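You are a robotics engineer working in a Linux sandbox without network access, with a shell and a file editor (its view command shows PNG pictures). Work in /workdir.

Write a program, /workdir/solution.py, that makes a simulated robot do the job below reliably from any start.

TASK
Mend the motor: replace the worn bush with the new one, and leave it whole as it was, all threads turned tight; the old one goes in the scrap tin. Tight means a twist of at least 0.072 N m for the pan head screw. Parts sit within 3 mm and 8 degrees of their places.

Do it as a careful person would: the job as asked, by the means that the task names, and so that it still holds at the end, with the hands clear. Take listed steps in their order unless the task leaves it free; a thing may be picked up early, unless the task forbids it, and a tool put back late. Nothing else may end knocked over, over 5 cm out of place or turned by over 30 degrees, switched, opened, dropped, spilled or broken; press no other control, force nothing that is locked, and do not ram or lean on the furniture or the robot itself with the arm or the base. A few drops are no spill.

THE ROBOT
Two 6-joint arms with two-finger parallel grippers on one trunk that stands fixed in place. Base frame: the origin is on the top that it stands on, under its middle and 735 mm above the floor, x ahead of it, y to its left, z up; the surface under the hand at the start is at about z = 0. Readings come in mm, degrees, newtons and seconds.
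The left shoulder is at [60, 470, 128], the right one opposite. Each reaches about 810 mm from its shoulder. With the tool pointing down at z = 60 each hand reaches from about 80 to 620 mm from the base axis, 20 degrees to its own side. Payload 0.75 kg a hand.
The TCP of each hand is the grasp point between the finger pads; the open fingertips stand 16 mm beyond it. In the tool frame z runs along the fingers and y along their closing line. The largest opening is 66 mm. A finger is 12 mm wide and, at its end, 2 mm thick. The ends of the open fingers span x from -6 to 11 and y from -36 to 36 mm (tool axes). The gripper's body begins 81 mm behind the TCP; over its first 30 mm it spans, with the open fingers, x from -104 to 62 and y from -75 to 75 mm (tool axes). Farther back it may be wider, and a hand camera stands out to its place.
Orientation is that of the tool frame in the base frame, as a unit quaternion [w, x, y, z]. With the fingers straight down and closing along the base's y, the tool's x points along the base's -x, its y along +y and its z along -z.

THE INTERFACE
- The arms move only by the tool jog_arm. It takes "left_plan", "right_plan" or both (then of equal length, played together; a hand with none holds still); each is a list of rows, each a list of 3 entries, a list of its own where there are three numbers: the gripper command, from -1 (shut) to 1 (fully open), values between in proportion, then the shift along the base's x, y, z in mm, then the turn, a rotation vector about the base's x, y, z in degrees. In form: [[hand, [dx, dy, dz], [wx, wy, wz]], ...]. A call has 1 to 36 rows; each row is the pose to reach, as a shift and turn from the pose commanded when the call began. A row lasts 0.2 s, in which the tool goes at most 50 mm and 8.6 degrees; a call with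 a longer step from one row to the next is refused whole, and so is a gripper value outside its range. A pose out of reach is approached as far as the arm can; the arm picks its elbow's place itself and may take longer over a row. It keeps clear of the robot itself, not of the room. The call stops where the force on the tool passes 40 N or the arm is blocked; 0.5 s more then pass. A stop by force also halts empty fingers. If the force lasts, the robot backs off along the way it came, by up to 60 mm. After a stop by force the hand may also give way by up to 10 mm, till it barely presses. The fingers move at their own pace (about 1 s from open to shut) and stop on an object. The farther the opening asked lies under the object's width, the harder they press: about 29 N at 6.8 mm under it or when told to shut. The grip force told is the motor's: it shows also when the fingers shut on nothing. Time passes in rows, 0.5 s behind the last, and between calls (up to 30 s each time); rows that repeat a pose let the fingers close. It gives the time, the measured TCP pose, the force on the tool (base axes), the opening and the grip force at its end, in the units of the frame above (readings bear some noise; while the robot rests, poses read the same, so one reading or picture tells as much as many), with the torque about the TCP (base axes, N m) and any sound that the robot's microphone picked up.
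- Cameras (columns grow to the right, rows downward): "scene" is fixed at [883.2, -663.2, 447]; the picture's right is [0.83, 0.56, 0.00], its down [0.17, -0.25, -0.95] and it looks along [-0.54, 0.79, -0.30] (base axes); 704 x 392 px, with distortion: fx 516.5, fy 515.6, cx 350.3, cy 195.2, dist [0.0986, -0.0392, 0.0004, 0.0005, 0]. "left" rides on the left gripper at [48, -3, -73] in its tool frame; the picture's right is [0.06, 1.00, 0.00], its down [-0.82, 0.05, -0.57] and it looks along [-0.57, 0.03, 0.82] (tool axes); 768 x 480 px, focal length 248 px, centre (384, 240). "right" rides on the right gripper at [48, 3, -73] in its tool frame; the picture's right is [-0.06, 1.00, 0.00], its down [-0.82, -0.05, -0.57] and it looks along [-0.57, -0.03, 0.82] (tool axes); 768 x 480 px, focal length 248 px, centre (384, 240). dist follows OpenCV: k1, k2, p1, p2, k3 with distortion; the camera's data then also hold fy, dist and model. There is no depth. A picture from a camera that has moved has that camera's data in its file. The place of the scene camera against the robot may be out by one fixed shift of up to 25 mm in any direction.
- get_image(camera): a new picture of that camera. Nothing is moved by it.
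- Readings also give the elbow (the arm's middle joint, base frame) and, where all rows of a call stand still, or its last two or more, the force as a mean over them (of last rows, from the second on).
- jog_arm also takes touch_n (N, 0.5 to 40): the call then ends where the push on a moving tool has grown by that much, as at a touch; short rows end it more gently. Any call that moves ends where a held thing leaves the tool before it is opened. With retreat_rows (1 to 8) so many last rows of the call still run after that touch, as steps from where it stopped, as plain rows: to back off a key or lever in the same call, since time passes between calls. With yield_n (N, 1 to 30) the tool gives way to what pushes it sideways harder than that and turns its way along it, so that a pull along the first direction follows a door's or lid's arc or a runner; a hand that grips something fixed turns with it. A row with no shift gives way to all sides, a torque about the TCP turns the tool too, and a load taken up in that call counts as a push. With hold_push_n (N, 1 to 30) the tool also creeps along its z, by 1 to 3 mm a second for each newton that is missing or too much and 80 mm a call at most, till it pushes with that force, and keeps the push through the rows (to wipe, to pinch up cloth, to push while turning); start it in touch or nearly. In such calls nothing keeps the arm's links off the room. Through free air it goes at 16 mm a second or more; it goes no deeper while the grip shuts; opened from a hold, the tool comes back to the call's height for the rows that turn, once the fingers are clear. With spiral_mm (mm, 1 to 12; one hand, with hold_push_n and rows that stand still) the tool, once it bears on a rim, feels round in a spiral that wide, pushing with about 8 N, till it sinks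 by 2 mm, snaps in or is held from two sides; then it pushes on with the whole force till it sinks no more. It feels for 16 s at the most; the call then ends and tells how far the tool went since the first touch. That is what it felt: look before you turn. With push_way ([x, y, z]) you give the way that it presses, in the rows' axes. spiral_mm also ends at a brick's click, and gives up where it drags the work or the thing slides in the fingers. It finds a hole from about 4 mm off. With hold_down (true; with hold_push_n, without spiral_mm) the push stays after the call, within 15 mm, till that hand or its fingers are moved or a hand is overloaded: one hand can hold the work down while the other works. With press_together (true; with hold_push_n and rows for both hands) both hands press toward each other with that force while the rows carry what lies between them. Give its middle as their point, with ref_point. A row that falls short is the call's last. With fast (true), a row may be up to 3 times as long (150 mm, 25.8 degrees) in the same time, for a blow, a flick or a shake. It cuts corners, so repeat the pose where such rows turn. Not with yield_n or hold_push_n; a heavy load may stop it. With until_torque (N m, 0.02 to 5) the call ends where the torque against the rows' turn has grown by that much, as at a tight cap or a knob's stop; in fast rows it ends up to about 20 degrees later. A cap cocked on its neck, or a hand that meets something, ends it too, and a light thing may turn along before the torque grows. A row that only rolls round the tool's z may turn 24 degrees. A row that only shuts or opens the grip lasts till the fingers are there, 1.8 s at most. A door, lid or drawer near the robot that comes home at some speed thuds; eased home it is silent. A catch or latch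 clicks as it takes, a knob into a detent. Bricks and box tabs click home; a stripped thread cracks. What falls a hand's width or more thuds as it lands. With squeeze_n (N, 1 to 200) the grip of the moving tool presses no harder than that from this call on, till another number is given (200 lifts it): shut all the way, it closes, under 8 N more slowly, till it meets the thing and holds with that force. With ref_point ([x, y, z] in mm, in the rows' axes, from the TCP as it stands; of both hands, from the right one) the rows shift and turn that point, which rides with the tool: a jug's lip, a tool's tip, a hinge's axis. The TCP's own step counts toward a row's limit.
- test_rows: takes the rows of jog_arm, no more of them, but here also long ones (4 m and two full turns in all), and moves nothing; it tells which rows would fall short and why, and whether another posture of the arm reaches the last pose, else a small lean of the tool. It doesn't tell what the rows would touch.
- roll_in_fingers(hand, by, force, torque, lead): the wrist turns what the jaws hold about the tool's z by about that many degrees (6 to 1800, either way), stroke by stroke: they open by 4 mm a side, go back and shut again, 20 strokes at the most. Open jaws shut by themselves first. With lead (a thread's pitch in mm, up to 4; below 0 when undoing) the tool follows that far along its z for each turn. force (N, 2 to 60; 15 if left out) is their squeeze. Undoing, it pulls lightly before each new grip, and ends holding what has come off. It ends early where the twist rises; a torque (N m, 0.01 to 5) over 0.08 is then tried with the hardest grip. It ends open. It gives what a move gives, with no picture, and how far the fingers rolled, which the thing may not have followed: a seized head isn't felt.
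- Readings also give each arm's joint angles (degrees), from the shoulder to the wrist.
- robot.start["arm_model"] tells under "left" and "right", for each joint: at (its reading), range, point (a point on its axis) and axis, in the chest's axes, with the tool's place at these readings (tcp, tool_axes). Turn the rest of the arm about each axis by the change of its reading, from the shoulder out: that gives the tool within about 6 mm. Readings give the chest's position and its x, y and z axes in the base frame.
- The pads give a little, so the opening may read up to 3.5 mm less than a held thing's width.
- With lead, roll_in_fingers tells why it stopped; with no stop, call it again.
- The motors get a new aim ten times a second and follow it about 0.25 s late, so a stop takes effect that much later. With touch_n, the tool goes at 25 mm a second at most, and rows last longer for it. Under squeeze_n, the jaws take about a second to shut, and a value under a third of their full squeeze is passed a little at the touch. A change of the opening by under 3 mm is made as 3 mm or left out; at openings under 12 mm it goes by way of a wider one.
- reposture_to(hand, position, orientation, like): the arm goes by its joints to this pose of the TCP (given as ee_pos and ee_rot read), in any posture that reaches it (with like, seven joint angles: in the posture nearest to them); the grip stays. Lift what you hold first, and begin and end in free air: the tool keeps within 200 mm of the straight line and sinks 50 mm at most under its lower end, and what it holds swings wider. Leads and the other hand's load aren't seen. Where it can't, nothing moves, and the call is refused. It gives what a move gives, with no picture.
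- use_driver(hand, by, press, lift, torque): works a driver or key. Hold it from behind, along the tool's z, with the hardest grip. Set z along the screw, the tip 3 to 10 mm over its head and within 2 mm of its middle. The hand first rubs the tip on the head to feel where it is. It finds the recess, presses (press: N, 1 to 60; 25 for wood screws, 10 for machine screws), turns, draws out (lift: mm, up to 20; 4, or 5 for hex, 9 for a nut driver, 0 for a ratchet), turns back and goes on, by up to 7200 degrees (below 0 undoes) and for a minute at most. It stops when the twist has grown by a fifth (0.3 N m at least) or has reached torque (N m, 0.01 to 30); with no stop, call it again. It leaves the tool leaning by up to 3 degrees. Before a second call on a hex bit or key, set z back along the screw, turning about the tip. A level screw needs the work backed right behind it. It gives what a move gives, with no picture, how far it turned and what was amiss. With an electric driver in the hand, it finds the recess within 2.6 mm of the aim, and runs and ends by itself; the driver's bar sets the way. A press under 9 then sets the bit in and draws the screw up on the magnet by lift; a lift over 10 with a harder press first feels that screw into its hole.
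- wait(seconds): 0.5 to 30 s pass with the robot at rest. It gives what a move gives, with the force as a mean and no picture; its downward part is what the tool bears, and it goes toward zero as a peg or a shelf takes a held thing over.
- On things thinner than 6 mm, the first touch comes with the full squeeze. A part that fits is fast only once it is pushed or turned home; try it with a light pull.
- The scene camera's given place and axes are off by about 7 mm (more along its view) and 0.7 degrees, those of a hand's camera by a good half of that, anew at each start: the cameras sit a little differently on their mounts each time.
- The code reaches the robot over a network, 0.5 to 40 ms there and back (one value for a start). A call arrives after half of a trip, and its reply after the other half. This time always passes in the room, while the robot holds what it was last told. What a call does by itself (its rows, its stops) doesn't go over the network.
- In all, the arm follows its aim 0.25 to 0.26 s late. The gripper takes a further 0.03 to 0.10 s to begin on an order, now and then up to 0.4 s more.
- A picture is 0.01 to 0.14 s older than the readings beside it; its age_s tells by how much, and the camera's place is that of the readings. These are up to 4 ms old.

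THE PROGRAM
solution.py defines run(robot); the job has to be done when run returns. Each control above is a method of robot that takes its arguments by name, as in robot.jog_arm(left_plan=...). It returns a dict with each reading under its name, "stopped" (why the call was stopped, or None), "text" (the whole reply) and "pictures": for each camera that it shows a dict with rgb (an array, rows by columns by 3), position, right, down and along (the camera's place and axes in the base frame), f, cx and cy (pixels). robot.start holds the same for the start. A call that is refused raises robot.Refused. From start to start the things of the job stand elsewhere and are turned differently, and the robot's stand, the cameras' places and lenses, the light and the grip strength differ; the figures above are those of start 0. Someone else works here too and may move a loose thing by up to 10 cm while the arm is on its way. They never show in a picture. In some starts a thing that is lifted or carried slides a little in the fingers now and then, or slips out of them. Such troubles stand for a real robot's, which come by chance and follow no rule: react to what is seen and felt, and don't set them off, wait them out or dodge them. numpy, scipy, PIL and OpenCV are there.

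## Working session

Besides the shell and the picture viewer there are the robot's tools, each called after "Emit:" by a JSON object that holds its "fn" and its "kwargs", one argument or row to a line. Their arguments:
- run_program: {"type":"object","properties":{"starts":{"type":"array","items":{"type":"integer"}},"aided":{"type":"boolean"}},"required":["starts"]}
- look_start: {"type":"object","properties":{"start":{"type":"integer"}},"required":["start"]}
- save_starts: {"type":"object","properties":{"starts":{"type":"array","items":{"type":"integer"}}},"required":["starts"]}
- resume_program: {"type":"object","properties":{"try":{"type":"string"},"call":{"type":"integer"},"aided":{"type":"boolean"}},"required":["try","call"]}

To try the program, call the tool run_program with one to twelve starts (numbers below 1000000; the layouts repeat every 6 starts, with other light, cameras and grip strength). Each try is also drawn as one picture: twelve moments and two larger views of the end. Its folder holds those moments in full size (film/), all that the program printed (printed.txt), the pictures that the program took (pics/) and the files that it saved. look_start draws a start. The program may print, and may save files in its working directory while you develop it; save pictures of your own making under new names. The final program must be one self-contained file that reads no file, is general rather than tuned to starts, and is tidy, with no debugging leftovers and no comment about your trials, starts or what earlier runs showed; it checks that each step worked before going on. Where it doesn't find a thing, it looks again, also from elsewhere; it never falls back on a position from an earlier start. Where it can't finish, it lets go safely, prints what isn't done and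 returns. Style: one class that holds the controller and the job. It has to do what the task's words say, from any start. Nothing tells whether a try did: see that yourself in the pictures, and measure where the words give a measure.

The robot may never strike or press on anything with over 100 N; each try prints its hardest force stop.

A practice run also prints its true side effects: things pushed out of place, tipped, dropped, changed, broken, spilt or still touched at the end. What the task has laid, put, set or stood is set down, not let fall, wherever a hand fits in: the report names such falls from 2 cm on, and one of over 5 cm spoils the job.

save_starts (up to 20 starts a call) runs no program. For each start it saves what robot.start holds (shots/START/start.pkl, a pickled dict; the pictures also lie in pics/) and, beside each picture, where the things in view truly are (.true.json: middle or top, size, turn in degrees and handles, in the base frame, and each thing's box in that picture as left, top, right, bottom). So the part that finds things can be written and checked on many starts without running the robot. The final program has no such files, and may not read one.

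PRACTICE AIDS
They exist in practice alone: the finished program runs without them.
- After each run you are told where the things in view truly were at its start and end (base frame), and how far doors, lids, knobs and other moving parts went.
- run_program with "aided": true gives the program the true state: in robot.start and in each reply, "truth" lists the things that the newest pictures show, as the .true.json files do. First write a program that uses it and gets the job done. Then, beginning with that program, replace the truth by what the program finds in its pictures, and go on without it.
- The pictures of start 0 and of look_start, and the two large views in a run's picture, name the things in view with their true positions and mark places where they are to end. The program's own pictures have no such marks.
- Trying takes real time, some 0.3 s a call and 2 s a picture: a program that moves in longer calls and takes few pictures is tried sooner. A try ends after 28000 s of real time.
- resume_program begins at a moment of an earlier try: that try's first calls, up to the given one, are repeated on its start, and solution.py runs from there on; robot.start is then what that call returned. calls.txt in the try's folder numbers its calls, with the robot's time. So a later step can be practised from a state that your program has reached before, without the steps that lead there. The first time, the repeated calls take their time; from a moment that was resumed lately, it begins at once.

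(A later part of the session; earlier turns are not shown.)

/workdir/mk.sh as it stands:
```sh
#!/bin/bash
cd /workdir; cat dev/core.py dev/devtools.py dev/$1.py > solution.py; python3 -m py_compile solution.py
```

```bash
cd /workdir && sed -n 420,860p dev/core.py
```

```text
    @staticmethod
    def cheapest_step(jacobian, miss):
        """The joint step that makes up a miss while moving as few joints as it can."""
        best = (np.inf, None)
        lever = np.linalg.norm(jacobian, axis=0)
        for choice in range(1, 64):
            used = [j for j in range(6) if choice >> j & 1]
            step = np.zeros(6)
            part = jacobian[:, used]
            step[used] = np.linalg.solve(part.T @ part + 0.5 * np.eye(len(used)), part.T @ miss)
            doubt = lever * (TAP_SCATTER + 0.15 * np.abs(step)) * (step != 0)
            cost = np.sum((jacobian @ step - miss) ** 2) + 0.5 * step @ step + 0.5 * doubt @ doubt
            best = min(best, (cost, step), key=lambda entry: entry[0])
        return best[1]

    def push_home(self, hand):
        """Bears straight down, harder and harder, till the held part snaps in or the push is firm."""
        before, snaps, height = self.joints[hand], self.snaps, self.pose(hand)[0][2]
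        rest = before + self.band(hand, before).mean(0)
        per_newton = -SOFTNESS * self.forward(hand, before)[2][2]
        for force in (15, 20, 25, 30, 35):
            ran = self.send(hand, [rest + force * per_newton] * 3)
            self.log("push", force, self.reading[hand + "_ft_force"], self.pose(hand)[0] - self.on_shaft(height), self.snaps - snaps)
            if not ran or self.snaps > snaps or self.reading[hand + "_ft_force"][2] > 31 or self.pose(hand)[0][2] < height - 4:
                break
        self.send(hand, [self.joints[hand] + self.band(hand, self.joints[hand]).mean(0)] * 2)

    def press_down(self, hand, place, axes, point, limit, radii):
        """Lowers a point of the tool toward a place, stirring while it stays above a height. Tells whether it got below."""
        self.glide(hand, place, axes, point, step=2.5, free=False)
        for radius in radii:
            self.log("pressing", radius, self.pose(hand, point)[0] - np.r_[place[:2], limit], self.reading[hand + "_ft_force"], self.gap(hand))
            if self.pose(hand, point)[0][2] < limit:
                break
            circle = place - UP + np.r_[polar(radius, np.arange(0, 361, 45)), [[0, 0, 0]]]
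            self.follow(hand, [(way, axes) for way in circle], point, free=False)
        return self.pose(hand, point)[0][2] < limit

    def set_gap(self, hand, gap, **options):
        self.send(hand, [self.aim[hand]], [gap], **options)

    # ---------------------------------------------------------------- cameras

    def place_camera(self, view, errors):
        position, axes, _ = self.forward(view["hand"], view["joints"] + errors[:6])
        mount = turn(errors[9:12]) @ turn(CAMERA_TURN[view["hand"]])
        return dict(view, at=position + axes @ (CAMERA_AT[view["hand"]] + errors[6:9]), axes=axes @ mount,
                    tcp=position, tool=axes)

    def look(self, hand):
        self.note(self.robot.wait(seconds=0.5))
        picture = self.robot.get_image(camera=hand)["pictures"][hand]
        view = dict(hand=hand, rgb=picture["rgb"].astype(np.float32), f=picture["f"], gap=self.gap(hand),
                    centre=np.array([picture["cx"], picture["cy"]]) - 0.5, joints=self.joints[hand].copy())
        return self.place_camera(view, self.errors[hand])

    def tip_corners(self, gap):
        return np.array([[x, side * gap / 2, TIP[2]] for side in (-1, 1) for x in TIP_CORNERS_X])

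    def find_fingertips(self, view):
        """The two corners of each open fingertip in the picture, or None against an unquiet background."""
        grey = view["rgb"].mean(2)
        tone = np.log(cv2.GaussianBlur(grey, (0, 0), 1) + 10)
        guess = project(view, view["tcp"] + self.tip_corners(view["gap"]) @ view["tool"].T)
        flanks = {"right": (((-28, 10), (-7, 21)), ((30, 6.5), (10, 25))),
                  "left": (((-30, 6.5), (-10, 25)), ((28, 10), (7, 21)))}[view["hand"]]
        shifts = np.stack(np.meshgrid(np.arange(-30, 31), np.arange(-30, 31)), -1).reshape(-1, 1, 1, 2)
        across, corners = np.arange(-5, 5.01, 0.25), []
        for (upper, lower), (back, inner), side in zip(guess.reshape(2, 2, 2), unit(flanks), (-1, 1)):
            ends = np.array([[upper + 6 * back, upper + 45 * back],
                             [upper + 0.15 * (lower - upper), upper + 0.85 * (lower - upper)],
                             [lower + 3 * inner, lower + 22 * inner]])
            points = ends[:, :1] + (ends[:, 1:] - ends[:, :1]) * np.linspace(0, 1, 16)[:, None]
            normals = unit(ends[:, 1:] - ends[:, :1])[..., ::-1] * [-1, 1]
            normals *= np.sign(np.sum(normals * (ends[:, :1] - (upper + lower) / 2 - [15 * side, 5]), -1))[..., None]
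            contrast = sample(tone, shifts + points + 2.5 * normals) - sample(tone, shifts + points - 2.5 * normals)
            points = points + shifts[np.clip(contrast, -1, 0.7).mean((1, 2)).argmax(), 0]
            lines = []
            for line, normal in zip(points, normals):
                slope = np.gradient(sample(grey, line[:, None] + normal * across[:, None]), axis=1)
                slope = cv2.GaussianBlur(slope, (9, 1), 2)
                weight = np.clip(slope - 0.5 * slope.max(1, keepdims=True), 0, None) + 1e-9
                edge = line + normal * (weight @ across / weight.sum(1))[:, None]
                fit = cv2.fitLine(edge.astype(np.float32), cv2.DIST_HUBER, 0, 0.01, 0.01).ravel()
                if np.std(edge @ [-fit[1], fit[0]]) > 0.35:
                    return None
                lines.append([-fit[1], fit[0], fit[1] * fit[2] - fit[0] * fit[3]])
            for first, second in zip(lines, lines[1:]):
                corner = np.cross(first, second)
                corners.append(corner[:2] / corner[2])
        return np.array(corners)

    def calibrate(self, hand, fingertips, sightings, motor):
        """Fits the arm's joint offsets and its camera's mount to fingertips and vents. Gives the motor's place."""
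        spread = np.array([1, 1, 1, 3, 3, 6, 3, 3, 3, 0.4, 0.4, 0.4, 20, 20, 1e-3, 10])

        def misfit(values):
            errors, place = values[:12], motor + values[12:]
            parts = [values / spread]
            for view, corners in fingertips:
                view = self.place_camera(view, errors)
                tips = project(view, view["tcp"] + self.tip_corners(view["gap"]) @ view["tool"].T)
                parts.append((tips - corners).ravel() / 0.15)
            for view, points, pixels in sightings:
                world = points @ about_z(place[3]).T + place[:3]
                parts.append((project(self.place_camera(view, errors), world) - pixels).ravel() / np.sqrt(len(points) * 0.03))
            return np.concatenate(parts)

        fit = least_squares(misfit, np.r_[self.errors[hand], np.zeros(4)], loss="soft_l1", f_scale=2.0, x_scale="jac")
        self.errors[hand] = fit.x[:12]
        self.log("calib" if len(sightings) > 5 else "  calib", hand, fit.x[:12], motor + fit.x[12:], np.abs(fit.fun[16:24]).max(), np.std(fit.fun[24:]) if sightings else "")
        return motor + fit.x[12:]

    def find_vents(self, view):
        grey = cv2.GaussianBlur(view["rgb"].min(2), (0, 0), 0.5)
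        ground = cv2.morphologyEx(grey, cv2.MORPH_CLOSE, cv2.getStructuringElement(cv2.MORPH_ELLIPSE, (31, 31)))
        dark = (grey < 0.66 * ground) & (ground > 0.55 * np.percentile(grey, 99.5))
        _, _, boxes, centres = cv2.connectedComponentsWithStats(dark.astype(np.uint8), connectivity=4)
        area = boxes[:, 4]
        return centres[(area > 6) & (area < 700) & (area > 0.4 * boxes[:, 2] * boxes[:, 3])]

    def find_cap(self, view, z, near=None):
        """Finds the cap by its vents. Gives its top's middle, its axes, the vents matched and their pixels."""
        pixels = self.find_vents(view)
        seen = on_level(view, pixels, z)[:, :2]
        keep = np.linalg.norm(seen - (view["at"] if near is None else near)[:2], axis=1) < (450 if near is None else 70)
        pixels, seen = pixels[keep], seen[keep]
        if len(seen) < 12:
            return None
        crowd = (np.linalg.norm(seen[:, None] - seen, axis=2) < 30).sum(1)
        middle = seen[crowd.argmax()]
        best = (0, None, None)
        for scale in (0.94, 1.0, 1.06):
            for yaw in np.arange(-45, 45, 2.0):
                votes = (seen[:, None] - scale * (VENTS @ about_z(yaw).T)[:, :2] - middle).reshape(-1, 2)
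                tally = np.histogram2d(*votes.T, bins=140, range=[[-70, 70]] * 2)[0]
                tally = cv2.GaussianBlur(tally, (0, 0), 1.1)
                if tally.max() > best[0]:
                    best = (tally.max(), middle + np.array(np.unravel_index(tally.argmax(), tally.shape)) - 69.5, yaw, scale)
        _, centre, yaw, scale = best
        centre = view["at"] + (np.r_[centre, z] - view["at"]) / scale
        values = np.r_[centre, 0, 0, 0]

        def vents(values):
            return project(view, values[:3] + VENTS @ (turn(values[3:]) @ about_z(yaw)).T)

        for gate in (5, 3.5, 2, 1.5):
            apart = np.linalg.norm(vents(values)[:, None] - pixels, axis=2)
            found = apart.min(1) < gate
            if found.sum() < 12:
                return None
            matched = pixels[apart.argmin(1)[found]]
            values = least_squares(lambda v: np.r_[(vents(v)[found] - matched).ravel(), v[3:5] * 0.05], values,
                                   loss="soft_l1", f_scale=0.4).x
        return values[:3], turn(values[3:]) @ about_z(yaw), VENTS[found], matched

    def sight_posts(self, view):
        """Places the open motor by the dark holes of its posts; tells whether they were seen."""
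        steps = np.arange(-10, 10.1, 0.25)
        grid = np.stack(np.meshgrid(steps, steps, [0.0]), -1)[:, :, 0]
        radius = np.linalg.norm(grid, axis=-1)[18:-18, 18:-18]
        hole, rim = radius < 2.3, (radius > 3.3) & (radius < 5.5)
        template = (rim / rim.sum() - hole / hole.sum()).astype(np.float32)
        spokes = polar(SCREW_CIRCLE, np.array(SCREW_ANGLES) + self.motor[3])
        rows, shifts = [], []
        for spoke in spokes:
            patch = sample(view["rgb"].mean(2), project(view, np.r_[self.motor[:2], POST_Z] + spoke + grid))
            match = cv2.matchTemplate(patch.astype(np.float32), template, cv2.TM_CCOEFF_NORMED)
            peak = np.unravel_index(match.argmax(), match.shape)
            self.log("  post", match.max(), np.array(peak[::-1]) / 4 - 4.5)
            if match.max() > 0.6:
                weight = np.clip(match - 0.8 * match.max(), 0, None)
                rows += [[1, 0, -np.radians(spoke[1])], [0, 1, np.radians(spoke[0])]]
                shifts += [weight.sum(side) @ steps[22:-22] / weight.sum() for side in (0, 1)]
        if len(rows) < 4:
            return False
        shift = np.linalg.lstsq(np.array(rows + [[0, 0, 0.3]]), np.r_[shifts, 0], rcond=None)[0]
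        self.log("posts", len(rows) // 2, shift, rows @ shift - shifts)
        if np.abs(rows @ shift - shifts).max() > 0.8:
            return False
        self.motor[[0, 1, 3]] += shift
        return True

    def fit_ring(self, view, ring, foot, spread, axis=UP):
        """Fits a ring's outline to the picture's edges. Gives its foot, its axis and the share of the outline found."""
        image, across = cv2.GaussianBlur(view["rgb"], (0, 0), 0.7), np.arange(-4, 4.01, 0.125)
        values = np.zeros(6)

        def placed(values):
            return foot + values[:3], turn([*values[3:5], 0]) @ axis, values[5]

        for width in (3.0, 1.5, 1.0):
            pixels, normals = ring_outline(view, ring, *placed(values))
            step, level = contrast(image, pixels[:, None] + normals[:, None] * across[:, None], 0.7 * normals[:, None])
            best = (step * np.exp(-0.25 * (across / width) ** 2)).argmax(1)
            edges = pixels + normals * across[best, None]
            weight = np.clip((step / level)[np.arange(len(best)), best] / 0.15, 0, 1)
            fit = least_squares(lambda v: np.r_[np.sum((ring_outline(view, ring, *placed(v))[0] - edges) * normals, 1)
                                                * weight / 0.4, v / np.r_[spread, 0.3]], values, loss="cauchy")
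            values = fit.x
        return *placed(values)[:2], np.mean((np.abs(fit.fun[:-6]) < 2 * weight) & (weight > 0.3))

    def find_ring(self, view, ring, near, reach):
        """The foot of a ring that stands upright within reach of a place and on its level, or None."""
        image = cv2.GaussianBlur(view["rgb"], (0, 0), 1.0)
        steps = np.arange(-reach, reach + 0.1, max(1.0, reach / 75))
        feet = near + np.stack(np.meshgrid(steps, steps, [0.0]), -1).reshape(-1, 3)
        pixels, normals = ring_outline(view, ring, feet)
        step, level = contrast(image, pixels, 1.5 * normals)
        score = np.sqrt(np.clip(step / level, 0, 0.4)).mean(1)
        for other, place in self.places.items():
            if other != ring:
                score[np.linalg.norm(feet - place, axis=1) < 25] = 0
        for _ in range(12):
            guess = feet[score.argmax()]
            foot, _, share = self.fit_ring(view, ring, guess, [3, 3, 0.01, 0.01, 0.01])
            facing = polar(ring.radius, bearing(view["at"] - foot) + np.arange(-50, 51, 10), ring.height / 2)
            wall, board = (np.log(np.median(colours(image, project(view, foot + points)), 0) + 25)
                           for points in (facing, polar(ring.radius + 25, np.arange(0, 360, 15))))
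            tint = np.r_[np.diff(board - wall), np.mean(wall - board)]
            self.log("ring", ring.name, foot, score.max(), share, tint[:2], tint[2])
            if share > (0.78 if reach < 50 else 0.65) and score.max() > 0.4 and np.linalg.norm((tint - ring.tint) / TINT_SPREAD) < 1:
                return foot
            score[np.linalg.norm(feet - guess, axis=1) < ring.radius] = 0
        return None

    def is_red(self, view, points):
        pixels = project(view, points)
        red, green, blue = np.moveaxis(np.log(colours(view["rgb"], pixels) + 25), -1, 0)
        return (np.abs(pixels - view["centre"]) < view["centre"]).all(-1) & (red - green > np.maximum(0.2, 2.5 * (green - blue)))

    def find_tin(self, view):
        """The middle of the red tin's floor, or None."""
        steps = np.arange(-220, 221, 2.0)
        grid = np.r_[view["tcp"][:2], TIN_RIM_Z] + np.stack(np.meshgrid(steps, steps, [0.0]), -1)[:, :, 0]
        mask = cv2.morphologyEx(self.is_red(view, grid).astype(np.uint8), cv2.MORPH_OPEN, np.ones((3, 3)))
        for outline in cv2.findContours(mask, cv2.RETR_EXTERNAL, cv2.CHAIN_APPROX_SIMPLE)[0]:
            middle, sides, _ = cv2.minAreaRect(outline)
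            if np.abs(2 * np.sort(sides) - TIN_SIZE).max() < 16 and 4 * cv2.contourArea(outline) > 0.75 * np.prod(TIN_SIZE):
                self.log("tin", grid[0, 0, :2] + 2 * np.array(middle), 2 * np.sort(sides), 4 * cv2.contourArea(outline))
                return np.r_[grid[0, 0, :2] + 2 * np.array(middle), TIN_FLOOR_Z]
        return None

    # ---------------------------------------------------------------- screws

    def screw_place(self, angle):
        return self.motor[:3] + polar(SCREW_CIRCLE, angle + self.motor[3])

    def rolled(self, aim, start, end, step=23):
        """An aim with the wrist rolling from one angle to another."""
        count = int(abs(end - start) / step) + 1
        return [np.r_[aim[:5], angle] for angle in np.linspace(start, end, count + 1)[1:]]

    def height_tap(self, hand, rise):
        """The shoulder's aim for one row that moves the tool up by about this much."""
        joints = self.joints[hand]
        step = rise / self.forward(hand, joints)[2][2, 1]
        band = self.band(hand, joints)[:, 1] + self.band_shift[hand][:, 1]
        return joints[1] + band.mean() + np.sign(step) * 0.6 * (band[1] - band[0]) + 1.4 * step

    def sight_cap(self, hand):
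        found = self.find_cap(self.look(hand), CAP_Z, self.motor[:3])
        if found is not None:
            self.log("cap moved", found[0] - self.motor[:3], turn_of(found[1]), len(found[2]))
            self.motor[:2] = found[0][:2]
            self.motor[3] += wrap(bearing(found[1][:, 0]) - self.motor[3], 90)
        return found

    def straddle_screw(self, hand, angle, risen):
        """Brings the open fingers down round a screw's head. Gives the joints and the lean there, and whether
        the screw lies behind the shaft, where the arm is stretched and the fingers have little room."""
        place = self.screw_place(angle)
        outward = unit((place - self.shoulder[hand]) * [1, 1, 0])
        far = (place - self.motor[:3]) @ outward > SCREW_CIRCLE / 2
        lean = self.least_lean(hand, place + UP, 593.0 if far else 583.0)
        middle = wrap(bearing(self.attitude(hand, place, lean).T @ (place - self.on_shaft(SHAFT_Z))), 180 if far else 360)
        self.set_gap(hand, 19)
        if np.linalg.norm((self.pose(hand)[0] - place)[:2]) > 12:
            self.rise(hand, CAP_Z + 60)
            self.travel(hand, place + 60 * UP, lean, middle)
            self.sight_cap(hand)
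        place = self.screw_place(angle) + 0.1 * lean * outward
        near = place + (risen + 9) * UP
        axes = self.attitude(hand, near, max(lean, self.least_lean(hand, near)), middle)
        self.glide(hand, near, axes, step=12)
        self.settle(hand, near, axes, within=1.2, height=3.0)
        axes = self.attitude(hand, place, lean, middle)
        low = place + (1.5 + risen / 2) * UP
        self.glide(hand, low, axes, step=3, free=False)
        offsets = self.errors[hand][:6]
        joints = self.inverse(hand, low - axes @ TIP, axes, self.joints[hand] + offsets)[0] - offsets
        self.log("screw", angle, place, lean, middle, self.pose(hand)[0] - place)
        return joints, lean, far

    def regrip(self, hand, rest, tap, gap):
        """Opens the fingers, rolls them back, taps them up or down if asked and shuts them on the head again."""
        aims = [self.aim[hand], np.r_[rest[:5], self.aim[hand][5]], *self.rolled(rest, self.aim[hand][5], rest[5])]
        if tap:
            aims += [np.r_[rest[0], self.height_tap(hand, tap), rest[2:]], rest]
        self.send(hand, aims + [rest] * 3, [15] * (len(aims) + 2) + [gap])
        return self.holds_head(hand) and self.reading[hand + "_gripper_force"] > 8.5

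    def holds_head(self, hand):
        return 6.9 < self.gap(hand) < 10.5

    def leave_head(self, hand, roll):
        self.set_gap(hand, 15)
        self.send(hand, self.rolled(self.aim[hand], self.aim[hand][5], roll))
        self.set_gap(hand, 19)

    def strokes(self, hand, angle, way, risen, hard):
        """Grips a screw's head anew for each stroke of the wrist, in (way 1) or out (-1), and gives the stroke's aims."""
        for _ in range(25):
            joints, lean, far = self.straddle_screw(hand, angle, risen)
            span = way * (44 if hard else 54 if far else 100)
            rest = joints + (self.band(hand, joints) + self.band_shift[hand]).mean(0)
            rest[1:3] += min(0.5, 0.15 + 0.035 * lean)
            rest[5] = joints[5] - span / 2
            floor, misses = CAP_Z + 7 * np.sin(np.radians(lean)), 0
            while misses < 2:
                over, room = self.pose(hand)[0][2] - floor, CAP_Z + 2.5 + 0.8 * risen - floor
                astray = over > 0.8 * room or (way > 0 and not far and over < 0.4)
                held = self.regrip(hand, rest, astray * (0.45 * room - over), 0 if hard else 5.5)
                self.log("  " if held else "miss", f"risen {risen:.1f}", self.pose(hand)[0] - self.screw_place(angle), self.gap(hand), self.reading[hand + "_gripper_force"])
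                misses = 0 if held else misses + 1
                if held:
                    yield np.array(self.rolled(rest, rest[5], rest[5] + span, 4 if hard else 23))
                    risen = np.clip(risen - (span - way * STROKE_LOSS) / 360 * PITCH, 0, THREAD_LENGTH)
            self.leave_head(hand, joints[5])
            self.rise(hand, CAP_Z + 24)
            self.sight_cap(hand)
        raise Unfinished("a screw's head could not be gripped")

    def spin_screw(self, hand, angle, way, total, risen):
        """Runs a loose screw in or out by so many degrees, with a light grip."""
        for stroke in self.strokes(hand, angle, way, risen, hard=False):
            start = self.joints[hand][5]
            if self.send(hand, [*stroke, stroke[-1]]):
                total -= abs(stroke[-1, 5] - start) - STROKE_LOSS
            if total <= 0:
                return self.leave_head(hand, stroke[:, 5].mean())

    def strain_screw(self, hand, angle, way, torque, tries):
        """Works a screw with the hardest grip till, twice running, it withstands a torque going in or gives
        way below it going out. Tells whether it did. A stroke that loses the head doesn't count."""
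        running = 0
        for count, stroke in enumerate(self.strokes(hand, angle, way, 0.0, hard=True), 1):
            self.log("  before", self.pose(hand)[0] - self.screw_place(angle))
            withstood = not self.send(hand, stroke, until_torque=torque)
            self.log("torque", torque, withstood, self.joints[hand][5] - stroke[0, 5], self.pose(hand)[0] - self.screw_place(angle), self.gap(hand))
            if self.holds_head(hand):
                running = running + 1 if withstood == (way > 0) else 0
                if withstood:
                    self.send(hand, self.rolled(stroke[-1], self.aim[hand][5], stroke[-1, 5], 3))
            if running == 2 or count == tries:
                self.leave_head(hand, stroke[:, 5].mean())
                return running == 2

    def undo_screw(self, hand, angle):
        if not self.strain_screw(hand, angle, -1, FIRM, 20):
            raise Unfinished("a screw does not come loose")
        self.spin_screw(hand, angle, -1, THREAD_TURN + 300, 0.0)

    def tighten_screw(self, hand, angle):
        self.spin_screw(hand, angle, 1, THREAD_TURN, THREAD_LENGTH)
        if not self.strain_screw(hand, angle, 1, FIRM, 50):
            raise Unfinished("a screw does not get tight")
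        self.strain_screw(hand, angle, 1, TIGHT, 10)

    # ---------------------------------------------------------------- handling

    def on_shaft(self, z):
        return np.r_[self.motor[:2], z]

    def beside_motor(self, shift):
        return np.r_[self.motor[:2] + shift, BOARD_Z]

    def in_tool(self, hand, place):
        position, axes = self.pose(hand, np.zeros(3))
        return axes.T @ (place - position)

    def holds(self, hand, width):
        return width - 5 < self.gap(hand) < width + 2

    def grasp(self, hand, place, axes, width, soft=False):
        """Lowers the open fingers round an upright thing and shuts them. Lets go again if they miss it."""
        self.set_gap(hand, width + 15)
        self.glide(hand, place + 13 * UP, axes, PAD, step=12)
        self.settle(hand, place + 13 * UP, axes, PAD, within=2.0, height=4.0)
        self.glide(hand, place + UP / 2, axes, PAD, step=4, free=False)
        self.settle(hand, place + UP / 2, axes, PAD, within=1.0, height=0.9, tries=8)
        self.set_gap(hand, 0, squeeze_n=3 if soft else 200)
        if self.holds(hand, width):
            return True
        self.log("GRASP MISSED", width, self.gap(hand))
        self.let_go(hand, width)
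        return False

    def let_go(self, hand, width):
        self.set_gap(hand, width + 13, squeeze_n=200)
        self.rise(hand, self.pose(hand)[0][2] + 30)

    def bring(self, hand, width, point, way):
        """Carries a point of a held thing through poses. Tells whether the thing is still in the fingers."""
        for place, axes in way:
            try:
                if np.linalg.norm(place - self.pose(hand, point)[0]) > 5:
                    self.glide(hand, place, axes, point, step=18)
            except Stopped:
                self.note(self.robot.wait(seconds=1.5))
                if self.holds(hand, width):
                    raise
            if not self.holds(hand, width):
                self.log("LOST", width, self.pose(hand)[0])
                self.set_gap(hand, width + 13, squeeze_n=200)
                return False
        return True

    def views_round(self, hand, middle):
        """Gives views from high up, first over a place and then from all round it."""
        self.set_gap(hand, FULL_GAP)
        for shift in SEARCH_SHIFTS:
            place = np.r_[middle[:2] + shift, SAFE_Z]
            if 280 < np.linalg.norm((place - self.shoulder[hand])[:2]) < 660 and place[0] > 300:
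                self.go_over(hand, place, 5.0)
                yield self.look(hand)

    # ---------------------------------------------------------------- rings

    def sight_ring(self, hand, ring, near):
        self.go_over(hand, np.r_[near[:2], LOW_Z], RING_LEAN)
        return self.find_ring(self.look(hand), ring, near, 20)

    def search_ring(self, hand, ring, middle):
        for view in self.views_round(hand, middle):
            rough = self.find_ring(view, ring, np.r_[view["tcp"][:2], BOARD_Z], 150)
            foot = None if rough is None else self.sight_ring(hand, ring, rough)
            if foot is not None:
                return foot
        raise Unfinished(f"the {ring.name} was not found standing on the board")
```

```bash
cd /workdir && sed -n 860,1341p dev/core.py; cat dev/devtools.py dev/full.py
```

```text
    def locate(self, hand, ring):
        """Finds a ring on the board: from close above where it was left, else from higher up and all round."""
        self.set_gap(hand, FULL_GAP)
        near = self.places[ring]
        foot = self.sight_ring(hand, ring, near) if np.linalg.norm(near[:2] - self.motor[:2]) > 100 else None
        self.places[ring] = self.search_ring(hand, ring, near) if foot is None else foot
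        return self.places[ring]

    def take_ring(self, hand, ring, foot):
        """Grips a standing ring. Gives how it is held, or None."""
        if not self.grasp(hand, foot + ring.hold * UP, self.attitude(hand, foot, RING_LEAN), 2 * ring.radius, ring.soft):
            return None
        view = self.look(hand)
        guess = foot - view["tool"][:, 1] * self.in_tool(hand, foot)[1]
        seen, _, share = self.fit_ring(view, ring, guess, [2, 2, 0.01, 0.01, 0.01])
        self.log("took", ring.name, self.in_tool(hand, guess), self.in_tool(hand, seen), share, self.gap(hand), self.reading[hand + "_gripper_force"])
        return Held(ring, self.in_tool(hand, seen if share > 0.5 else guess) * [1, 0, 1], view["tool"].T @ UP)

    def pick_up(self, hand, ring):
        for _ in range(4):
            held = self.take_ring(hand, ring, self.locate(hand, ring))
            if held:
                return held
        raise Unfinished(f"the {ring.name} could not be gripped")

    def upright(self, hand, axis, place):
        """The tool's axes over a place that put a held thing's axis upright."""
        axes = self.attitude(hand, place)
        normal = np.cross(axes @ axis, UP)
        return turn(unit(normal + 1e-12) * np.degrees(np.arcsin(np.linalg.norm(normal)))) @ axes

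    def carry(self, hand, held, place, height):
        """Carries a ring up to a height, across and down till its foot is at a place. Tells whether it is still held."""
        way = (np.r_[self.pose(hand, held.foot)[0][:2], height], np.r_[place[:2], height], place)
        kept = self.bring(hand, 2 * held.ring.radius, held.foot, [(each, self.upright(hand, held.axis, each)) for each in way])
        self.places[held.ring] = np.r_[self.pose(hand, held.foot)[0][:2], BOARD_Z]
        return kept

    def set_down(self, hand, held, place, height):
        """Stands a ring at a place. Tells whether it stayed in the fingers till there."""
        if not self.carry(hand, held, place + 12 * UP, height):
            return False
        self.glide(hand, place - 2.5 * UP, self.upright(hand, held.axis, place), held.foot, step=3, free=False)
        self.log("set down", held.ring.name, self.pose(hand, held.foot)[0] - place, self.reading[hand + "_ft_force"])
        self.let_go(hand, 2 * held.ring.radius)
        return True

    def lay_out(self, hand, held, place, height):
        """Stands a ring at a place on the board, and sees that it stands there."""
        for _ in range(3):
            self.set_down(hand, held, place, height)
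            if np.linalg.norm(self.locate(hand, held.ring) - place) < 20:
                return
            held = self.pick_up(hand, held.ring)
        raise Unfinished(f"the {held.ring.name} could not be laid out")

    def sight_shaft(self, hand, lean=RING_LEAN, roll=0.0):
        back = unit((self.shoulder[hand] - self.motor[:3]) * [1, 1, 0])
        for short, height in ((0, 20), (15, 20), (30, 20), (0, 40), (45, 35)):
            self.go_over(hand, self.on_shaft(SHAFT_Z + height) + short * back, lean, roll)
            view = self.look(hand)
            if self.sight_posts(view):
                return view
        raise Unfinished("the open motor was not made out")

    def take_off(self, hand, ring):
        """Draws a ring off the shaft and lays it out on the board."""
        for _ in range(4):
            self.set_gap(hand, 2 * ring.radius + 15)
            self.sight_shaft(hand)
            held = self.take_ring(hand, ring, self.on_shaft(ring.seat))
            if held:
                self.glide(hand, self.on_shaft(SHAFT_Z + 8), None, held.foot, step=6, free=False)
                if self.holds(hand, 2 * ring.radius) and self.pose(hand, held.foot)[0][2] > SHAFT_Z:
                    return self.lay_out(hand, held, self.beside_motor(LAYOUT[ring]), SHAFT_Z + 14)
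                self.log("LOST on shaft", ring.name)
                self.let_go(hand, 2 * ring.radius)
        raise Unfinished(f"the {ring.name} does not come off the shaft")

    def has_slid(self, view, held):
        expected, axis = view["tcp"] + view["tool"] @ held.foot, view["tool"] @ held.axis
        foot, seen_axis, share = self.fit_ring(view, held.ring, expected, [2, 2, 0.01, 3, 3], axis)
        top = held.ring.height * (seen_axis - axis) + foot - expected
        self.log("in hand", held.ring.name, foot - expected, top, np.degrees(seen_axis - axis), share)
        return np.linalg.norm(top) > 2.0

    def slide_on(self, hand, held):
        """Threads a held ring on the shaft and lowers it to its seat. Tells whether the hand got there."""
        ring, axes = held.ring, self.upright(hand, held.axis, self.motor[:3])
        bore = held.foot + ring.lead * held.axis
        view = self.look(hand)
        self.sight_posts(view)
        if self.has_slid(view, held):
            return False
        self.glide(hand, self.on_shaft(SHAFT_Z + 4), axes, bore, step=5, free=False)
        self.settle(hand, self.on_shaft(SHAFT_Z + 3), axes, bore, within=0.5, height=1.5, tries=10)
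        if not self.press_down(hand, self.on_shaft(SHAFT_Z - 8), axes, bore, SHAFT_Z - 5, (0.8, 1.2, 1.6, 2.0)):
            return False
        self.glide(hand, self.on_shaft(ring.seat + 10), axes, held.foot, step=6, free=False)
        return self.press_down(hand, self.on_shaft(ring.seat - 3), axes, held.foot, ring.seat + 2.5, (0.6, 1.0, 1.4))

    def seat(self, hand, held, snaps):
        """Pushes a ring home, lets go and looks whether it sits. The retainer must have snapped in or lie low."""
        ring = held.ring
        for _ in range(3):
            if held:
                if not ring.soft:
                    self.push_home(hand)
                self.let_go(hand, 2 * ring.radius)
            foot, _, share = self.fit_ring(self.sight_shaft(hand), ring, self.on_shaft(ring.seat), [0.3, 0.3, 4, 0.01, 0.01])
            self.log("SEATED", ring.name, foot - self.on_shaft(ring.seat), share, self.snaps - snaps)
            if foot[2] - ring.seat < (1.4 if ring is RETAINER and self.snaps == snaps else 4.5):
                return
            held = self.take_ring(hand, ring, self.on_shaft(foot[2]))
            if held:
                self.glide(hand, self.on_shaft(ring.seat - 3), None, held.foot, step=2.5, free=False)
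        raise Unfinished(f"the {ring.name} does not go home")

    def put_on(self, hand, ring):
        """Takes a ring from the board and seats it on the shaft."""
        place = self.places[ring]
        for _ in range(6):
            held, snaps = self.pick_up(hand, ring), self.snaps
            if not self.carry(hand, held, self.on_shaft(SHAFT_Z + 14), SHAFT_Z + 14):
                continue
            down = self.slide_on(hand, held)
            if not self.holds(hand, 2 * ring.radius):
                self.log("LOST at shaft", ring.name)
                self.let_go(hand, 2 * ring.radius)
                self.sight_shaft(hand)
                down = held = self.take_ring(hand, ring, self.on_shaft(ring.seat))
            if down:
                del self.places[ring]
                return self.seat(hand, held, snaps)
            if held:
                self.log("AGAIN", ring.name)
                self.glide(hand, self.on_shaft(SHAFT_Z + 10), None, held.foot, step=6, free=False)
                self.set_down(hand, held, place, SHAFT_Z + 14)
        raise Unfinished(f"the {ring.name} does not go on the shaft")

    def locate_tin(self, hand):
        for view in self.views_round(hand, self.beside_motor((-30, 280))):
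            tin = self.find_tin(view)
            if tin is not None:
                return tin
        raise Unfinished("the scrap tin was not found")

    def scrap(self, hand, ring):
        """Stands a ring in the tin, once the tin's floor is seen below it."""
        place = self.places[ring]
        for _ in range(4):
            tin = self.locate_tin(hand)
            held = self.pick_up(hand, ring)
            if not self.carry(hand, held, tin + 40 * UP, 60.0):
                continue
            view = self.look(hand)
            floor = self.is_red(view, tin + polar(30, bearing(view["at"] - tin) + np.arange(-100, 101, 10)))
            self.log("over tin", floor.mean())
            if floor.mean() > 0.94:
                self.set_down(hand, held, tin, 56.0)
                return self.withdraw(hand)
            self.set_down(hand, held, place, 60.0)
        raise Unfinished(f"the {ring.name} could not be put in the tin")

    def hand_over(self, hand, ring):
        """Fetches a ring from the hand's own side of the board to where the other hand reaches it."""
        self.places[ring] = self.search_ring(hand, ring, self.beside_motor((-10, 200)))
        self.lay_out(hand, self.pick_up(hand, ring), self.beside_motor(HAND_OVER), 50.0)
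        self.withdraw(hand)

    # ---------------------------------------------------------------- cap

    def cap_in_hand(self, view, cap):
        """Corrects the place and axes of the held cap's top in the tool's frame by its vents."""
        top, axes = view["tcp"] + view["tool"] @ cap.top, view["tool"] @ cap.axes
        found = self.find_cap(view, top[2], top)
        if found is None:
            self.log("cap in hand not seen")
            return cap
        seen = found[1] @ about_z(90 * round(wrap(bearing(axes[:, 0]) - bearing(found[1][:, 0])) / 90))
        self.log("cap in hand", found[0] - top, turn_of(seen @ axes.T), len(found[2]))
        return Cap(view["tool"].T @ (found[0] - view["tcp"]), view["tool"].T @ seen)

    def grip_cap(self, hand, top, yaw):
        """Grips the cap by its boss. Gives how it is held, or None."""
        place = top + 10 * UP
        if not self.grasp(hand, place, about_z(-180 - CAP_ROLL) @ self.attitude(hand, place, CAP_LEAN, 180.0), BOSS_WIDTH):
            return None
        view = self.look(hand)
        return self.cap_in_hand(view, Cap(self.in_tool(hand, top), view["tool"].T @ about_z(yaw)))

    def carry_cap(self, hand, cap, top, yaw):
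        """Carries the cap over the shaft's height till its top is at a place. Tells whether it is still held."""
        (origin, first), last = self.pose(hand, cap.top), about_z(yaw) @ cap.axes.T
        kept = self.bring(hand, BOSS_WIDTH, cap.top, [(np.r_[origin[:2], CAP_CLEAR_Z], first),
                                                      (np.r_[top[:2], CAP_CLEAR_Z], last), (top, last)])
        here, axes = self.pose(hand, cap.top)
        self.parked_cap = np.r_[here[:2], BOARD_Z + CAP_HEIGHT, bearing(axes @ cap.axes[:, 0])]
        return kept

    def locate_cap(self, hand):
        """Finds the cap on the board: from close above where it was left, else from higher up and all round."""
        near, yaw = self.parked_cap[:3], self.parked_cap[3]
        search = self.views_round(hand, near)
        while True:
            if near is not None and np.linalg.norm(near[:2] - self.motor[:2]) > 120:
                self.set_gap(hand, BOSS_WIDTH + 15)
                self.go_over(hand, near + 65 * UP, CAP_LEAN, CAP_ROLL)
                found = self.find_cap(self.look(hand), near[2], near)
                if found is not None:
                    self.parked_cap = np.r_[found[0][:2], near[2], yaw + wrap(bearing(found[1][:, 0]) - yaw, 90)]
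                    return self.parked_cap[:3], self.parked_cap[3]
            view = next(search, None)
            if view is None:
                raise Unfinished("the cap was not found standing on the board")
            found = self.find_cap(view, self.parked_cap[2])
            near = None if found is None else np.r_[found[0][:2], self.parked_cap[2]]

    def park_cap(self, hand, cap):
        """Lifts the held cap off the shaft, stands it on the board and sees that it stands."""
        top = self.beside_motor(CAP_PLACE) + CAP_HEIGHT * UP
        yaw = self.motor[3] + bearing(top - self.shoulder[hand]) - bearing(self.motor[:3] - self.shoulder[hand])
        self.glide(hand, self.on_shaft(CAP_CLEAR_Z), about_z(self.motor[3]) @ cap.axes.T, cap.top, step=10, free=False)
        if not self.holds(hand, BOSS_WIDTH):
            self.let_go(hand, BOSS_WIDTH)
            return False
        if self.carry_cap(hand, cap, top + 12 * UP, yaw):
            self.glide(hand, top - 2.5 * UP, about_z(yaw) @ cap.axes.T, cap.top, step=2.5, free=False)
            self.let_go(hand, BOSS_WIDTH + 3)
        self.locate_cap(hand)
        return True

    def take_cap_off(self, hand):
        """Lifts the cap off with its loose screws hanging in it. If the motor hangs on, undoes them further."""
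        for _ in range(4):
            self.set_gap(hand, BOSS_WIDTH + 15)
            self.go_over(hand, self.on_shaft(SHAFT_Z + 20), CAP_LEAN, CAP_ROLL)
            self.sight_cap(hand)
            cap = self.grip_cap(hand, self.motor[:3], self.motor[3])
            if cap is None:
                continue
            top, axes = self.pose(hand, cap.top)
            self.glide(hand, top + 16 * UP, axes, cap.top, step=3, free=False)
            self.log("cap lift", self.pose(hand, cap.top)[0] - top, self.reading[hand + "_ft_force"])
            if not self.holds(hand, BOSS_WIDTH):
                self.let_go(hand, BOSS_WIDTH)
            elif self.pose(hand, cap.top)[0][2] < top[2] + 11:
                self.glide(hand, top - UP, axes, cap.top, step=3, free=False)
                self.let_go(hand, BOSS_WIDTH)
                for angle in SCREW_ANGLES:
                    self.spin_screw(hand, angle, -1, 500, THREAD_LENGTH - 1)
            elif self.park_cap(hand, cap):
                return
        raise Unfinished("the cap does not come off")

    def screw_heads(self, view, feet, axis):
        """How far each screw's head is seen from where it is expected, and whether it was seen at all."""
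        offsets, shares = [], []
        for foot in feet:
            fits = [self.fit_ring(view, SCREW_HEAD, foot + start, [1.5, 1.5, 0.01, 0.01, 0.01], axis)
                    for start in np.r_[[[0, 0, 0]], polar(1.3, [0, 120, 240])]]
            seen, _, share = max(fits, key=lambda fit: fit[2])
            offsets.append(seen - foot)
            shares.append(share)
        self.log("heads", np.array(offsets)[:, :2].round(1).tolist(), np.array(shares))
        return np.array(offsets), np.array(shares) > 0.7

    def screw_tips(self, view, cap):
        """The middle and axes of the tips of the screws that hang in the cap's wide holes, in the tool's frame."""
        top, axes = view["tcp"] + view["tool"] @ cap.top, view["tool"] @ cap.axes
        holes = polar(SCREW_CIRCLE, SCREW_ANGLES)
< truncated lines 273-308 >
...- middle[:2], wrap(self.motor[3] - bearing(axes @ pattern[:, 0]))]
                rest[3:] += 0.4 * np.linalg.solve(np.r_[lever[:2], jacobian[5:, 3:]], miss)
            rest[1] = joints[1] + (self.band(hand, joints) + self.band_shift[hand]).mean(0)[1]
            self.send(hand, [np.r_[rest[0], self.height_tap(hand, -eagerness), rest[2:]], rest.copy()])
            sunk = middle[2] - self.pose(hand, tips)[0][2]
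            eagerness += 0.5 * (int(sunk < 0.5) - int(sunk > 1.8))

    def head_heights(self, hand, cap, empty):
        """How high each screw stands over the held cap: seen from the side, by what it hides of an empty view.
        Also gives the places of their holes."""
        view = self.look(empty["hand"])
        now, room = (cv2.GaussianBlur(np.log(each["rgb"] + 25), (0, 0), 0.7) for each in (view, empty))
        now -= np.median((now - room)[np.abs(room.mean(2) - 4.9) < 0.5], axis=0)
        darkest, brightest = cv2.erode(room, None), cv2.dilate(room, None)
        top, axes = self.pose(hand, cap.top)
        holes = top + polar(SCREW_CIRCLE, SCREW_ANGLES) @ (axes @ cap.axes).T
        levels, heights = np.arange(0, 11, 0.25), []
        for hole in holes:
            across = unit(np.cross(UP, hole - view["at"]))
            cut = hole + np.arange(-4, 4.1, 0.25)[:, None] * across + levels[:, None, None] * UP
            seen, behind = colours(now, project(view, cut)), project(empty, cut - view["at"] + empty["at"])
            change = np.maximum(seen - colours(brightest, behind), colours(darkest, behind) - seen).max(2)
            hidden = cv2.blur((change > 0.12).astype(np.float32), (9, 3)).max(1) > 0.6
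            heights.append(np.max(levels * hidden))
        self.log("heights", np.array(heights), holes[:, 2] - CAP_Z)
        return np.array(heights), holes

    def enter_screws(self, hand, cap, empty):
        """Dips the cap till each screw is in its post; one that has missed it is pushed up and stands proud.
        Gives how the cap is held, or None."""
        for _ in range(3):
            view = self.look(hand)
            cap = self.cap_in_hand(view, cap)
            tips, pattern = self.screw_tips(view, cap)
            self.settle(hand, self.on_shaft(POST_Z + 5.5), about_z(self.motor[3]) @ pattern.T, tips, within=0.9, height=2.0, angle=1.3)
            hanging, holes = self.head_heights(hand, cap, empty)
            unraised = hanging[np.linalg.norm(holes - empty["at"], axis=1).argsort()[:2]].min()
            self.dip_cap(hand, tips, pattern)
            heights, holes = self.head_heights(hand, cap, empty)
            seats = holes[:, 2] + heights - unraised
            entered, missed = np.maximum(holes[:, 2], CAP_Z + THREAD_LENGTH), POST_Z + SCREW_LENGTH
            self.log("VERDICT", seats - entered, missed - entered)
            if np.all((seats > holes[:, 2] - 2) & (seats < (entered + missed) / 2 + 0.2)):
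                return cap
            self.send(hand, [np.r_[self.aim[hand][0], self.height_tap(hand, 7), self.aim[hand][2:]]])
        return None

    def put_cap_on(self, hand, helper):
        """Takes the cap from the board and seats it on the motor, with each screw in its post."""
        for _ in range(6):
            self.sight_shaft(hand, CAP_LEAN, CAP_ROLL)
            cap = self.grip_cap(hand, *self.locate_cap(hand))
            if cap is None or not self.carry_cap(hand, cap, self.on_shaft(CAP_CLEAR_Z), self.motor[3]):
                continue
            empty = self.watch_cap(helper)
            cap = self.cap_in_hand(self.look(hand), cap)
            self.glide(hand, self.on_shaft(CAP_Z + 21), about_z(self.motor[3]) @ cap.axes.T, cap.top, step=8, free=False)
            entered = self.holds(hand, BOSS_WIDTH) and self.enter_screws(hand, cap, empty)
            self.glide(helper, self.pose(helper)[0] + polar(80, bearing(empty["at"] - self.motor[:3]), 40))
            if entered:
                break
            if not self.park_cap(hand, cap):
                self.take_cap_off(hand)
        else:
            raise Unfinished("the cap's screws could not be brought into their posts")
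        axes = about_z(self.motor[3]) @ entered.axes.T
        if not self.press_down(hand, self.on_shaft(CAP_Z - 3), axes, entered.top, CAP_Z + 1.5, (0.6, 1.0, 1.4)):
            raise Unfinished("the cap does not go home")
        self.let_go(hand, BOSS_WIDTH)
        self.withdraw(helper)

    # ---------------------------------------------------------------- survey

    def find_motor(self):
        for x, y in LOOKOUTS:
            self.travel("right", np.array([x, y, SAFE_Z]), 8.0, 0.0)
            found = self.find_cap(self.look("right"), CAP_Z)
            self.log("lookout", x, y, None if found is None else (found[0], len(found[2])))
            if found is not None and len(found[2]) >= 20:
                return np.r_[found[0][:2], CAP_Z, bearing(found[1][:, 0])]
        raise Unfinished("the motor was not found")

    def learn_arm(self, hand, motor):
        """Calibrates an arm from its fingertips over the bare board and from views of the cap."""
        side = np.sign(self.shoulder[hand][1])
        for dx, dy, z in ((-40, 200, 90), (-20, 240, 70), (-60, 170, 70), (0, 200, 110), (-50, 260, 60), (-30, 180, 130)):
            place = np.r_[motor[:2] + [dx, side * (dy - 20 * (side + 1))], z]
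            self.travel(hand, np.r_[place[:2], max(z, self.pose(hand)[0][2])], 0.0, 0.0)
            self.travel(hand, place, 0.0, 0.0)
            view = self.look(hand)
            corners = self.find_fingertips(view)
            self.log("fingertips", hand, corners is not None)
            if corners is not None:
                break
        else:
            raise Unfinished(f"the {hand} camera does not make out the fingertips")
        fingertips, sightings = [(view, corners)], []
        self.calibrate(hand, fingertips, sightings, motor)
        self.rise(hand, SAFE_Z, step=25.0)
        back = unit((self.shoulder[hand] - motor[:3]) * [1, 1, 0])
        for short, height, lean, roll in CAP_VIEWS[hand]:
            self.travel(hand, motor[:3] + short * back + height * UP, lean, roll)
            view = self.look(hand)
            found = self.find_cap(view, CAP_Z, motor[:3])
            self.log("  vents", None if found is None else len(found[2]))
            if found is not None:
                sightings.append((view, found[2], found[3]))
                motor = self.calibrate(hand, fingertips, sightings, motor)
        if len(sightings) < 4:
            raise Unfinished(f"the {hand} camera does not make out the cap")
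        return motor

    def survey(self):
        """Calibrates both arms on the motor, and swings them about their bases till they agree on its place."""
        for hand in HANDS:
            self.fix_aim(hand)
        self.withdraw("left")
        right = self.learn_arm("right", self.find_motor())
        self.withdraw("right")
        left = self.learn_arm("left", right)
        self.withdraw("left")
        arms = {"left": left[:3] - self.shoulder["left"], "right": right[:3] - self.shoulder["right"]}
        swings = np.degrees(np.linalg.solve(np.c_[np.cross(UP, arms["left"]), np.cross(arms["right"], UP)][:2], (right - left)[:2]))
        for hand, swing in zip(HANDS, swings):
            self.errors[hand][0] += swing * self.chain[hand]["axes"][0, 2]
        self.motor = np.r_[self.shoulder["right"] + about_z(swings[1]) @ arms["right"], right[3] + swings[1]]
        self.log("SURVEY", swings, self.motor)

    # ---------------------------------------------------------------- the job

    def steps(self):
        """The job in its order: what each step is called, its method and its arguments."""
        screws = list(enumerate(SCREW_ANGLES, 1))
        return [
            ("find the motor", self.survey),
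            *((f"undo screw {number}", self.undo_screw, "right", angle) for number, angle in screws),
            ("take the cap off", self.take_cap_off, "right"),
            *((f"take the {ring.name} off", self.take_off, "right", ring) for ring in (SLINGER, RETAINER, FELT, WORN_BUSH)),
            ("make way for the left hand", self.withdraw, "right"),
            ("put the worn bush in the scrap tin", self.scrap, "left", WORN_BUSH),
            ("fetch the new bush", self.hand_over, "left", NEW_BUSH),
            *((f"put the {ring.name} on", self.put_on, "right", ring) for ring in (NEW_BUSH, FELT, RETAINER, SLINGER)),
            ("put the cap on", self.put_cap_on, "right", "left"),
            *((f"tighten screw {number}", self.tighten_screw, "right", angle) for number, angle in screws),
            ("take the hand away", self.withdraw, "right")]

    def stand_down(self, hand):
        """Lowers what a hand holds till it bears on something, lets go of it and withdraws."""
        try:
            if self.grip[hand] == -1 and self.gap(hand) > 11:
                place, lean = self.pose(hand)[0], self.lean_and_roll(hand)[0]
                for z in np.arange(place[2] - 6, BOARD_Z - 6, -6):
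                    self.travel(hand, np.r_[place[:2], z], lean, step=3, free=False)
                    if self.pose(hand)[0][2] > z + 7:
                        break
            self.set_gap(hand, self.gap(hand) + 10, squeeze_n=200)
            self.withdraw(hand)
        except (Unfinished, self.robot.Refused) as reason:
            print(f"The {hand} hand is not clear: {reason}.")

    def mend(self):
        steps = self.steps()
        for done, (_, method, *arguments) in enumerate(steps):
            try:
                method(*arguments)
            except (Unfinished, self.robot.Refused) as reason:
                for hand in HANDS:
                    self.stand_down(hand)
                print(f"Stopped: {reason}. Not done: {'; '.join(step[0] for step in steps[done:])}.")
                return
        print("The new bush is in, the motor is whole with its screws tight, and the worn bush is in the scrap tin.")


def run(robot):
    MotorRepair(robot).mend()


import pickle, time, traceback, glob
np.set_printoptions(precision=2, suppress=True, linewidth=220)
class Counted:
    def __init__(s, r): s.r=r; s.n=0; s.start=r.start; s.Refused=r.Refused; s.truth=None; s.f=None
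    def __getattr__(s, k):
        f=getattr(s.r,k)
        def g(**kw):
            o=f(**kw); s.n+=1
            if o.get('truth'): s.truth=o['truth']
            return o
        return g
class Dev(MotorRepair):
    def __init__(s, robot, resume=None):
        s.lf=open('log.txt','w'); s.snaps=0; s.views=[]; s.rec=[]; s.t0=time.time(); s.verbose=False
        r=Counted(robot)
        if resume:
            st=pickle.load(open(resume,'rb')); r.n=st.pop('n'); s.__dict__.update(st); s.robot=r; s.places={q:st.get('places',{})[q.name] for q in (SLINGER,FELT,RETAINER,WORN_BUSH,NEW_BUSH) if q.name in st.get('places',{})}
        else: super().__init__(r)
    def log(s,*a):
        if not s.verbose and isinstance(a[0],str) and a[0].startswith('  '): return
        print(f'[{s.robot.n} {s.reading["t"]:.0f}s]',*[round(float(x),2) if isinstance(x,(float,np.floating)) else x for x in a],file=s.lf,flush=True)
    def note(s,reply):
        o=super().note(reply)
        if 'heard' in reply.get('text',''): s.log('HEARD',reply['text'].partition('heard:')[2].split('\n')[0],reply.get('heard'))
        return o
    def send(s,hand,aims,gaps=None,**o):
        q0=s.joints[hand].copy(); a0=s.aim[hand].copy(); ok=super().send(hand,aims,gaps,**o); r=s.reading
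        s.rec.append(dict(hand=hand,q0=q0,a0=a0,aims=np.array(aims),q=s.joints[hand].copy(),F=r[hand+'_ft_force'],M=r[hand+'_moment'],t=r['t'],ok=ok,n=s.robot.n,gap=s.gap(hand))); return ok
    def look(s,hand):
        v=super().look(hand); v['id']=len(s.views)
        s.views.append(dict(v,rgb=v['rgb'].astype(np.uint8),n=s.robot.n,truth=s.robot.truth,motor=None if s.motor is None else s.motor.copy(),errors=s.errors[hand].copy())); s.log('view',v['id'],hand,'tip',v['tcp']+v['tool']@TIP,'gap',v['gap']); return v
    def tr(s,*names):
        T=s.robot.truth
        if isinstance(T,dict): T=T.get('things',T)
        return [(t['name'][-8:],t.get('centre'),t.get('yaw'),t.get('tilt')) for t in (T or []) if any(n in t['name'] for n in names) and 'centre' in t]
    def screw_heads_(s,view,feet,axis):
        s.log('true heads',[(t['centre'],t['tilt']) for t in s.robot.truth or [] if ('head' in t['name'] or 'cap' in t['name']) and 'centre' in t]); return super().screw_heads(view,feet,axis)
    def st(s,h,tag=''):
        o=s.reading; p,R=s.pose(h)
        s.log(tag,'tip',p,'z',R[:,2],'q',s.joints[h],'F',o[h+'_ft_force'],'M',o[h+'_moment'],'gap',o[h+'_finger_gap'],o[h+'_gripper_force'],o['stopped'] or '')
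    def extra(s):
        return ' | '.join(l for l in s.reading['text'].split('\n') if not l.startswith(('left_','right_','t:','chest')))
    def checkpoint(s,name):
        st={k:v for k,v in s.__dict__.items() if k not in('robot','lf','views','t0','verbose','rec')}; st['n']=s.robot.n
        st['reading']={k:v for k,v in s.reading.items() if k!='pictures'}
        st={k:({kk.name:vv for kk,vv in v.items()} if k=='places' else v) for k,v in st.items()}
        pickle.dump(st,open(f'ck_{name}.pkl','wb')); s.log('CHECKPOINT',name,'call',s.robot.n)
    def guarded(s,f):
        try: f()
        except Exception: s.log(traceback.format_exc())
        s.log('real',time.time()-s.t0); pickle.dump(s.views,open('views.pkl','wb')); pickle.dump((s.rec,s.chain),open('rec.pkl','wb'))
def heads(s):
    T=[t for t in s.robot.truth or [] if 'centre' in t]
    cap=[t for t in T if 'end cap' in t['name']]; H=[t for t in T if 'head' in t['name']]
    out=[]
    for a in SCREW_ANGLES:
        h=[t for t in H if abs(wrap(bearing(np.array(t['centre'])-[430,-50,0])-a))<30]
        out.append((h[0]['centre'][2],h[0]['tilt']) if h else None)
    return [(t['centre'],t['tilt']) for t in cap],out
class D2(Dev):
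    offs=[]
    def head_heights(s,hand,cap,empty):
        h=super().head_heights(hand,cap,empty); s.views[-1].update(cap=s.pose(hand,cap.top)[0],capaxes=s.pose(hand)[1]@cap.axes,empty=empty['id'],heights=h[0]); s.log('TRUE',heads(s)); return h
    def screw_tips(s,view,cap):
        t,p=super().screw_tips(view,cap)
        if s.offs:
            o=s.offs.pop(0); t=t+p@np.array(o); s.log('OFFSET',o)
        return t,p
def T(s,*n):
    return [(t['name'][-8:],t['centre'],t['tilt']) for t in s.robot.truth or [] if any(k in t['name'] for k in n) and 'centre' in t]
NAMES='cal u225 u45 u315 u135 capoff off0 off1 off2 off3 way scrap swap on0 on1 on2 on3 capon t225 t45 t315 t135 end'.split()
def go(s):
    steps=s.steps()
    if not hasattr(s,'step'): s.step=0
    while s.step<len(steps):
        name=NAMES[s.step]; _,f,*a=steps[s.step]; f(*a); s.step+=1; s.checkpoint(name)
        s.log('TRUTH',T(s,'head','cap','customer') if name[0] in 'cute' else T(s,'bush','felt','retainer','slinger','customer'))
RESUME=None
def run(robot):
    s=D2(robot,RESUME); s.guarded(lambda: go(s))
```

```bash
cd /workdir && cp dev/core.py dev/core_v6.py && ./mk.sh full; df -h /workdir | tail -1; du -sh runs
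```

```text
/dev/vda        252G  6.2G   75G   8% /
4.7G	runs
```

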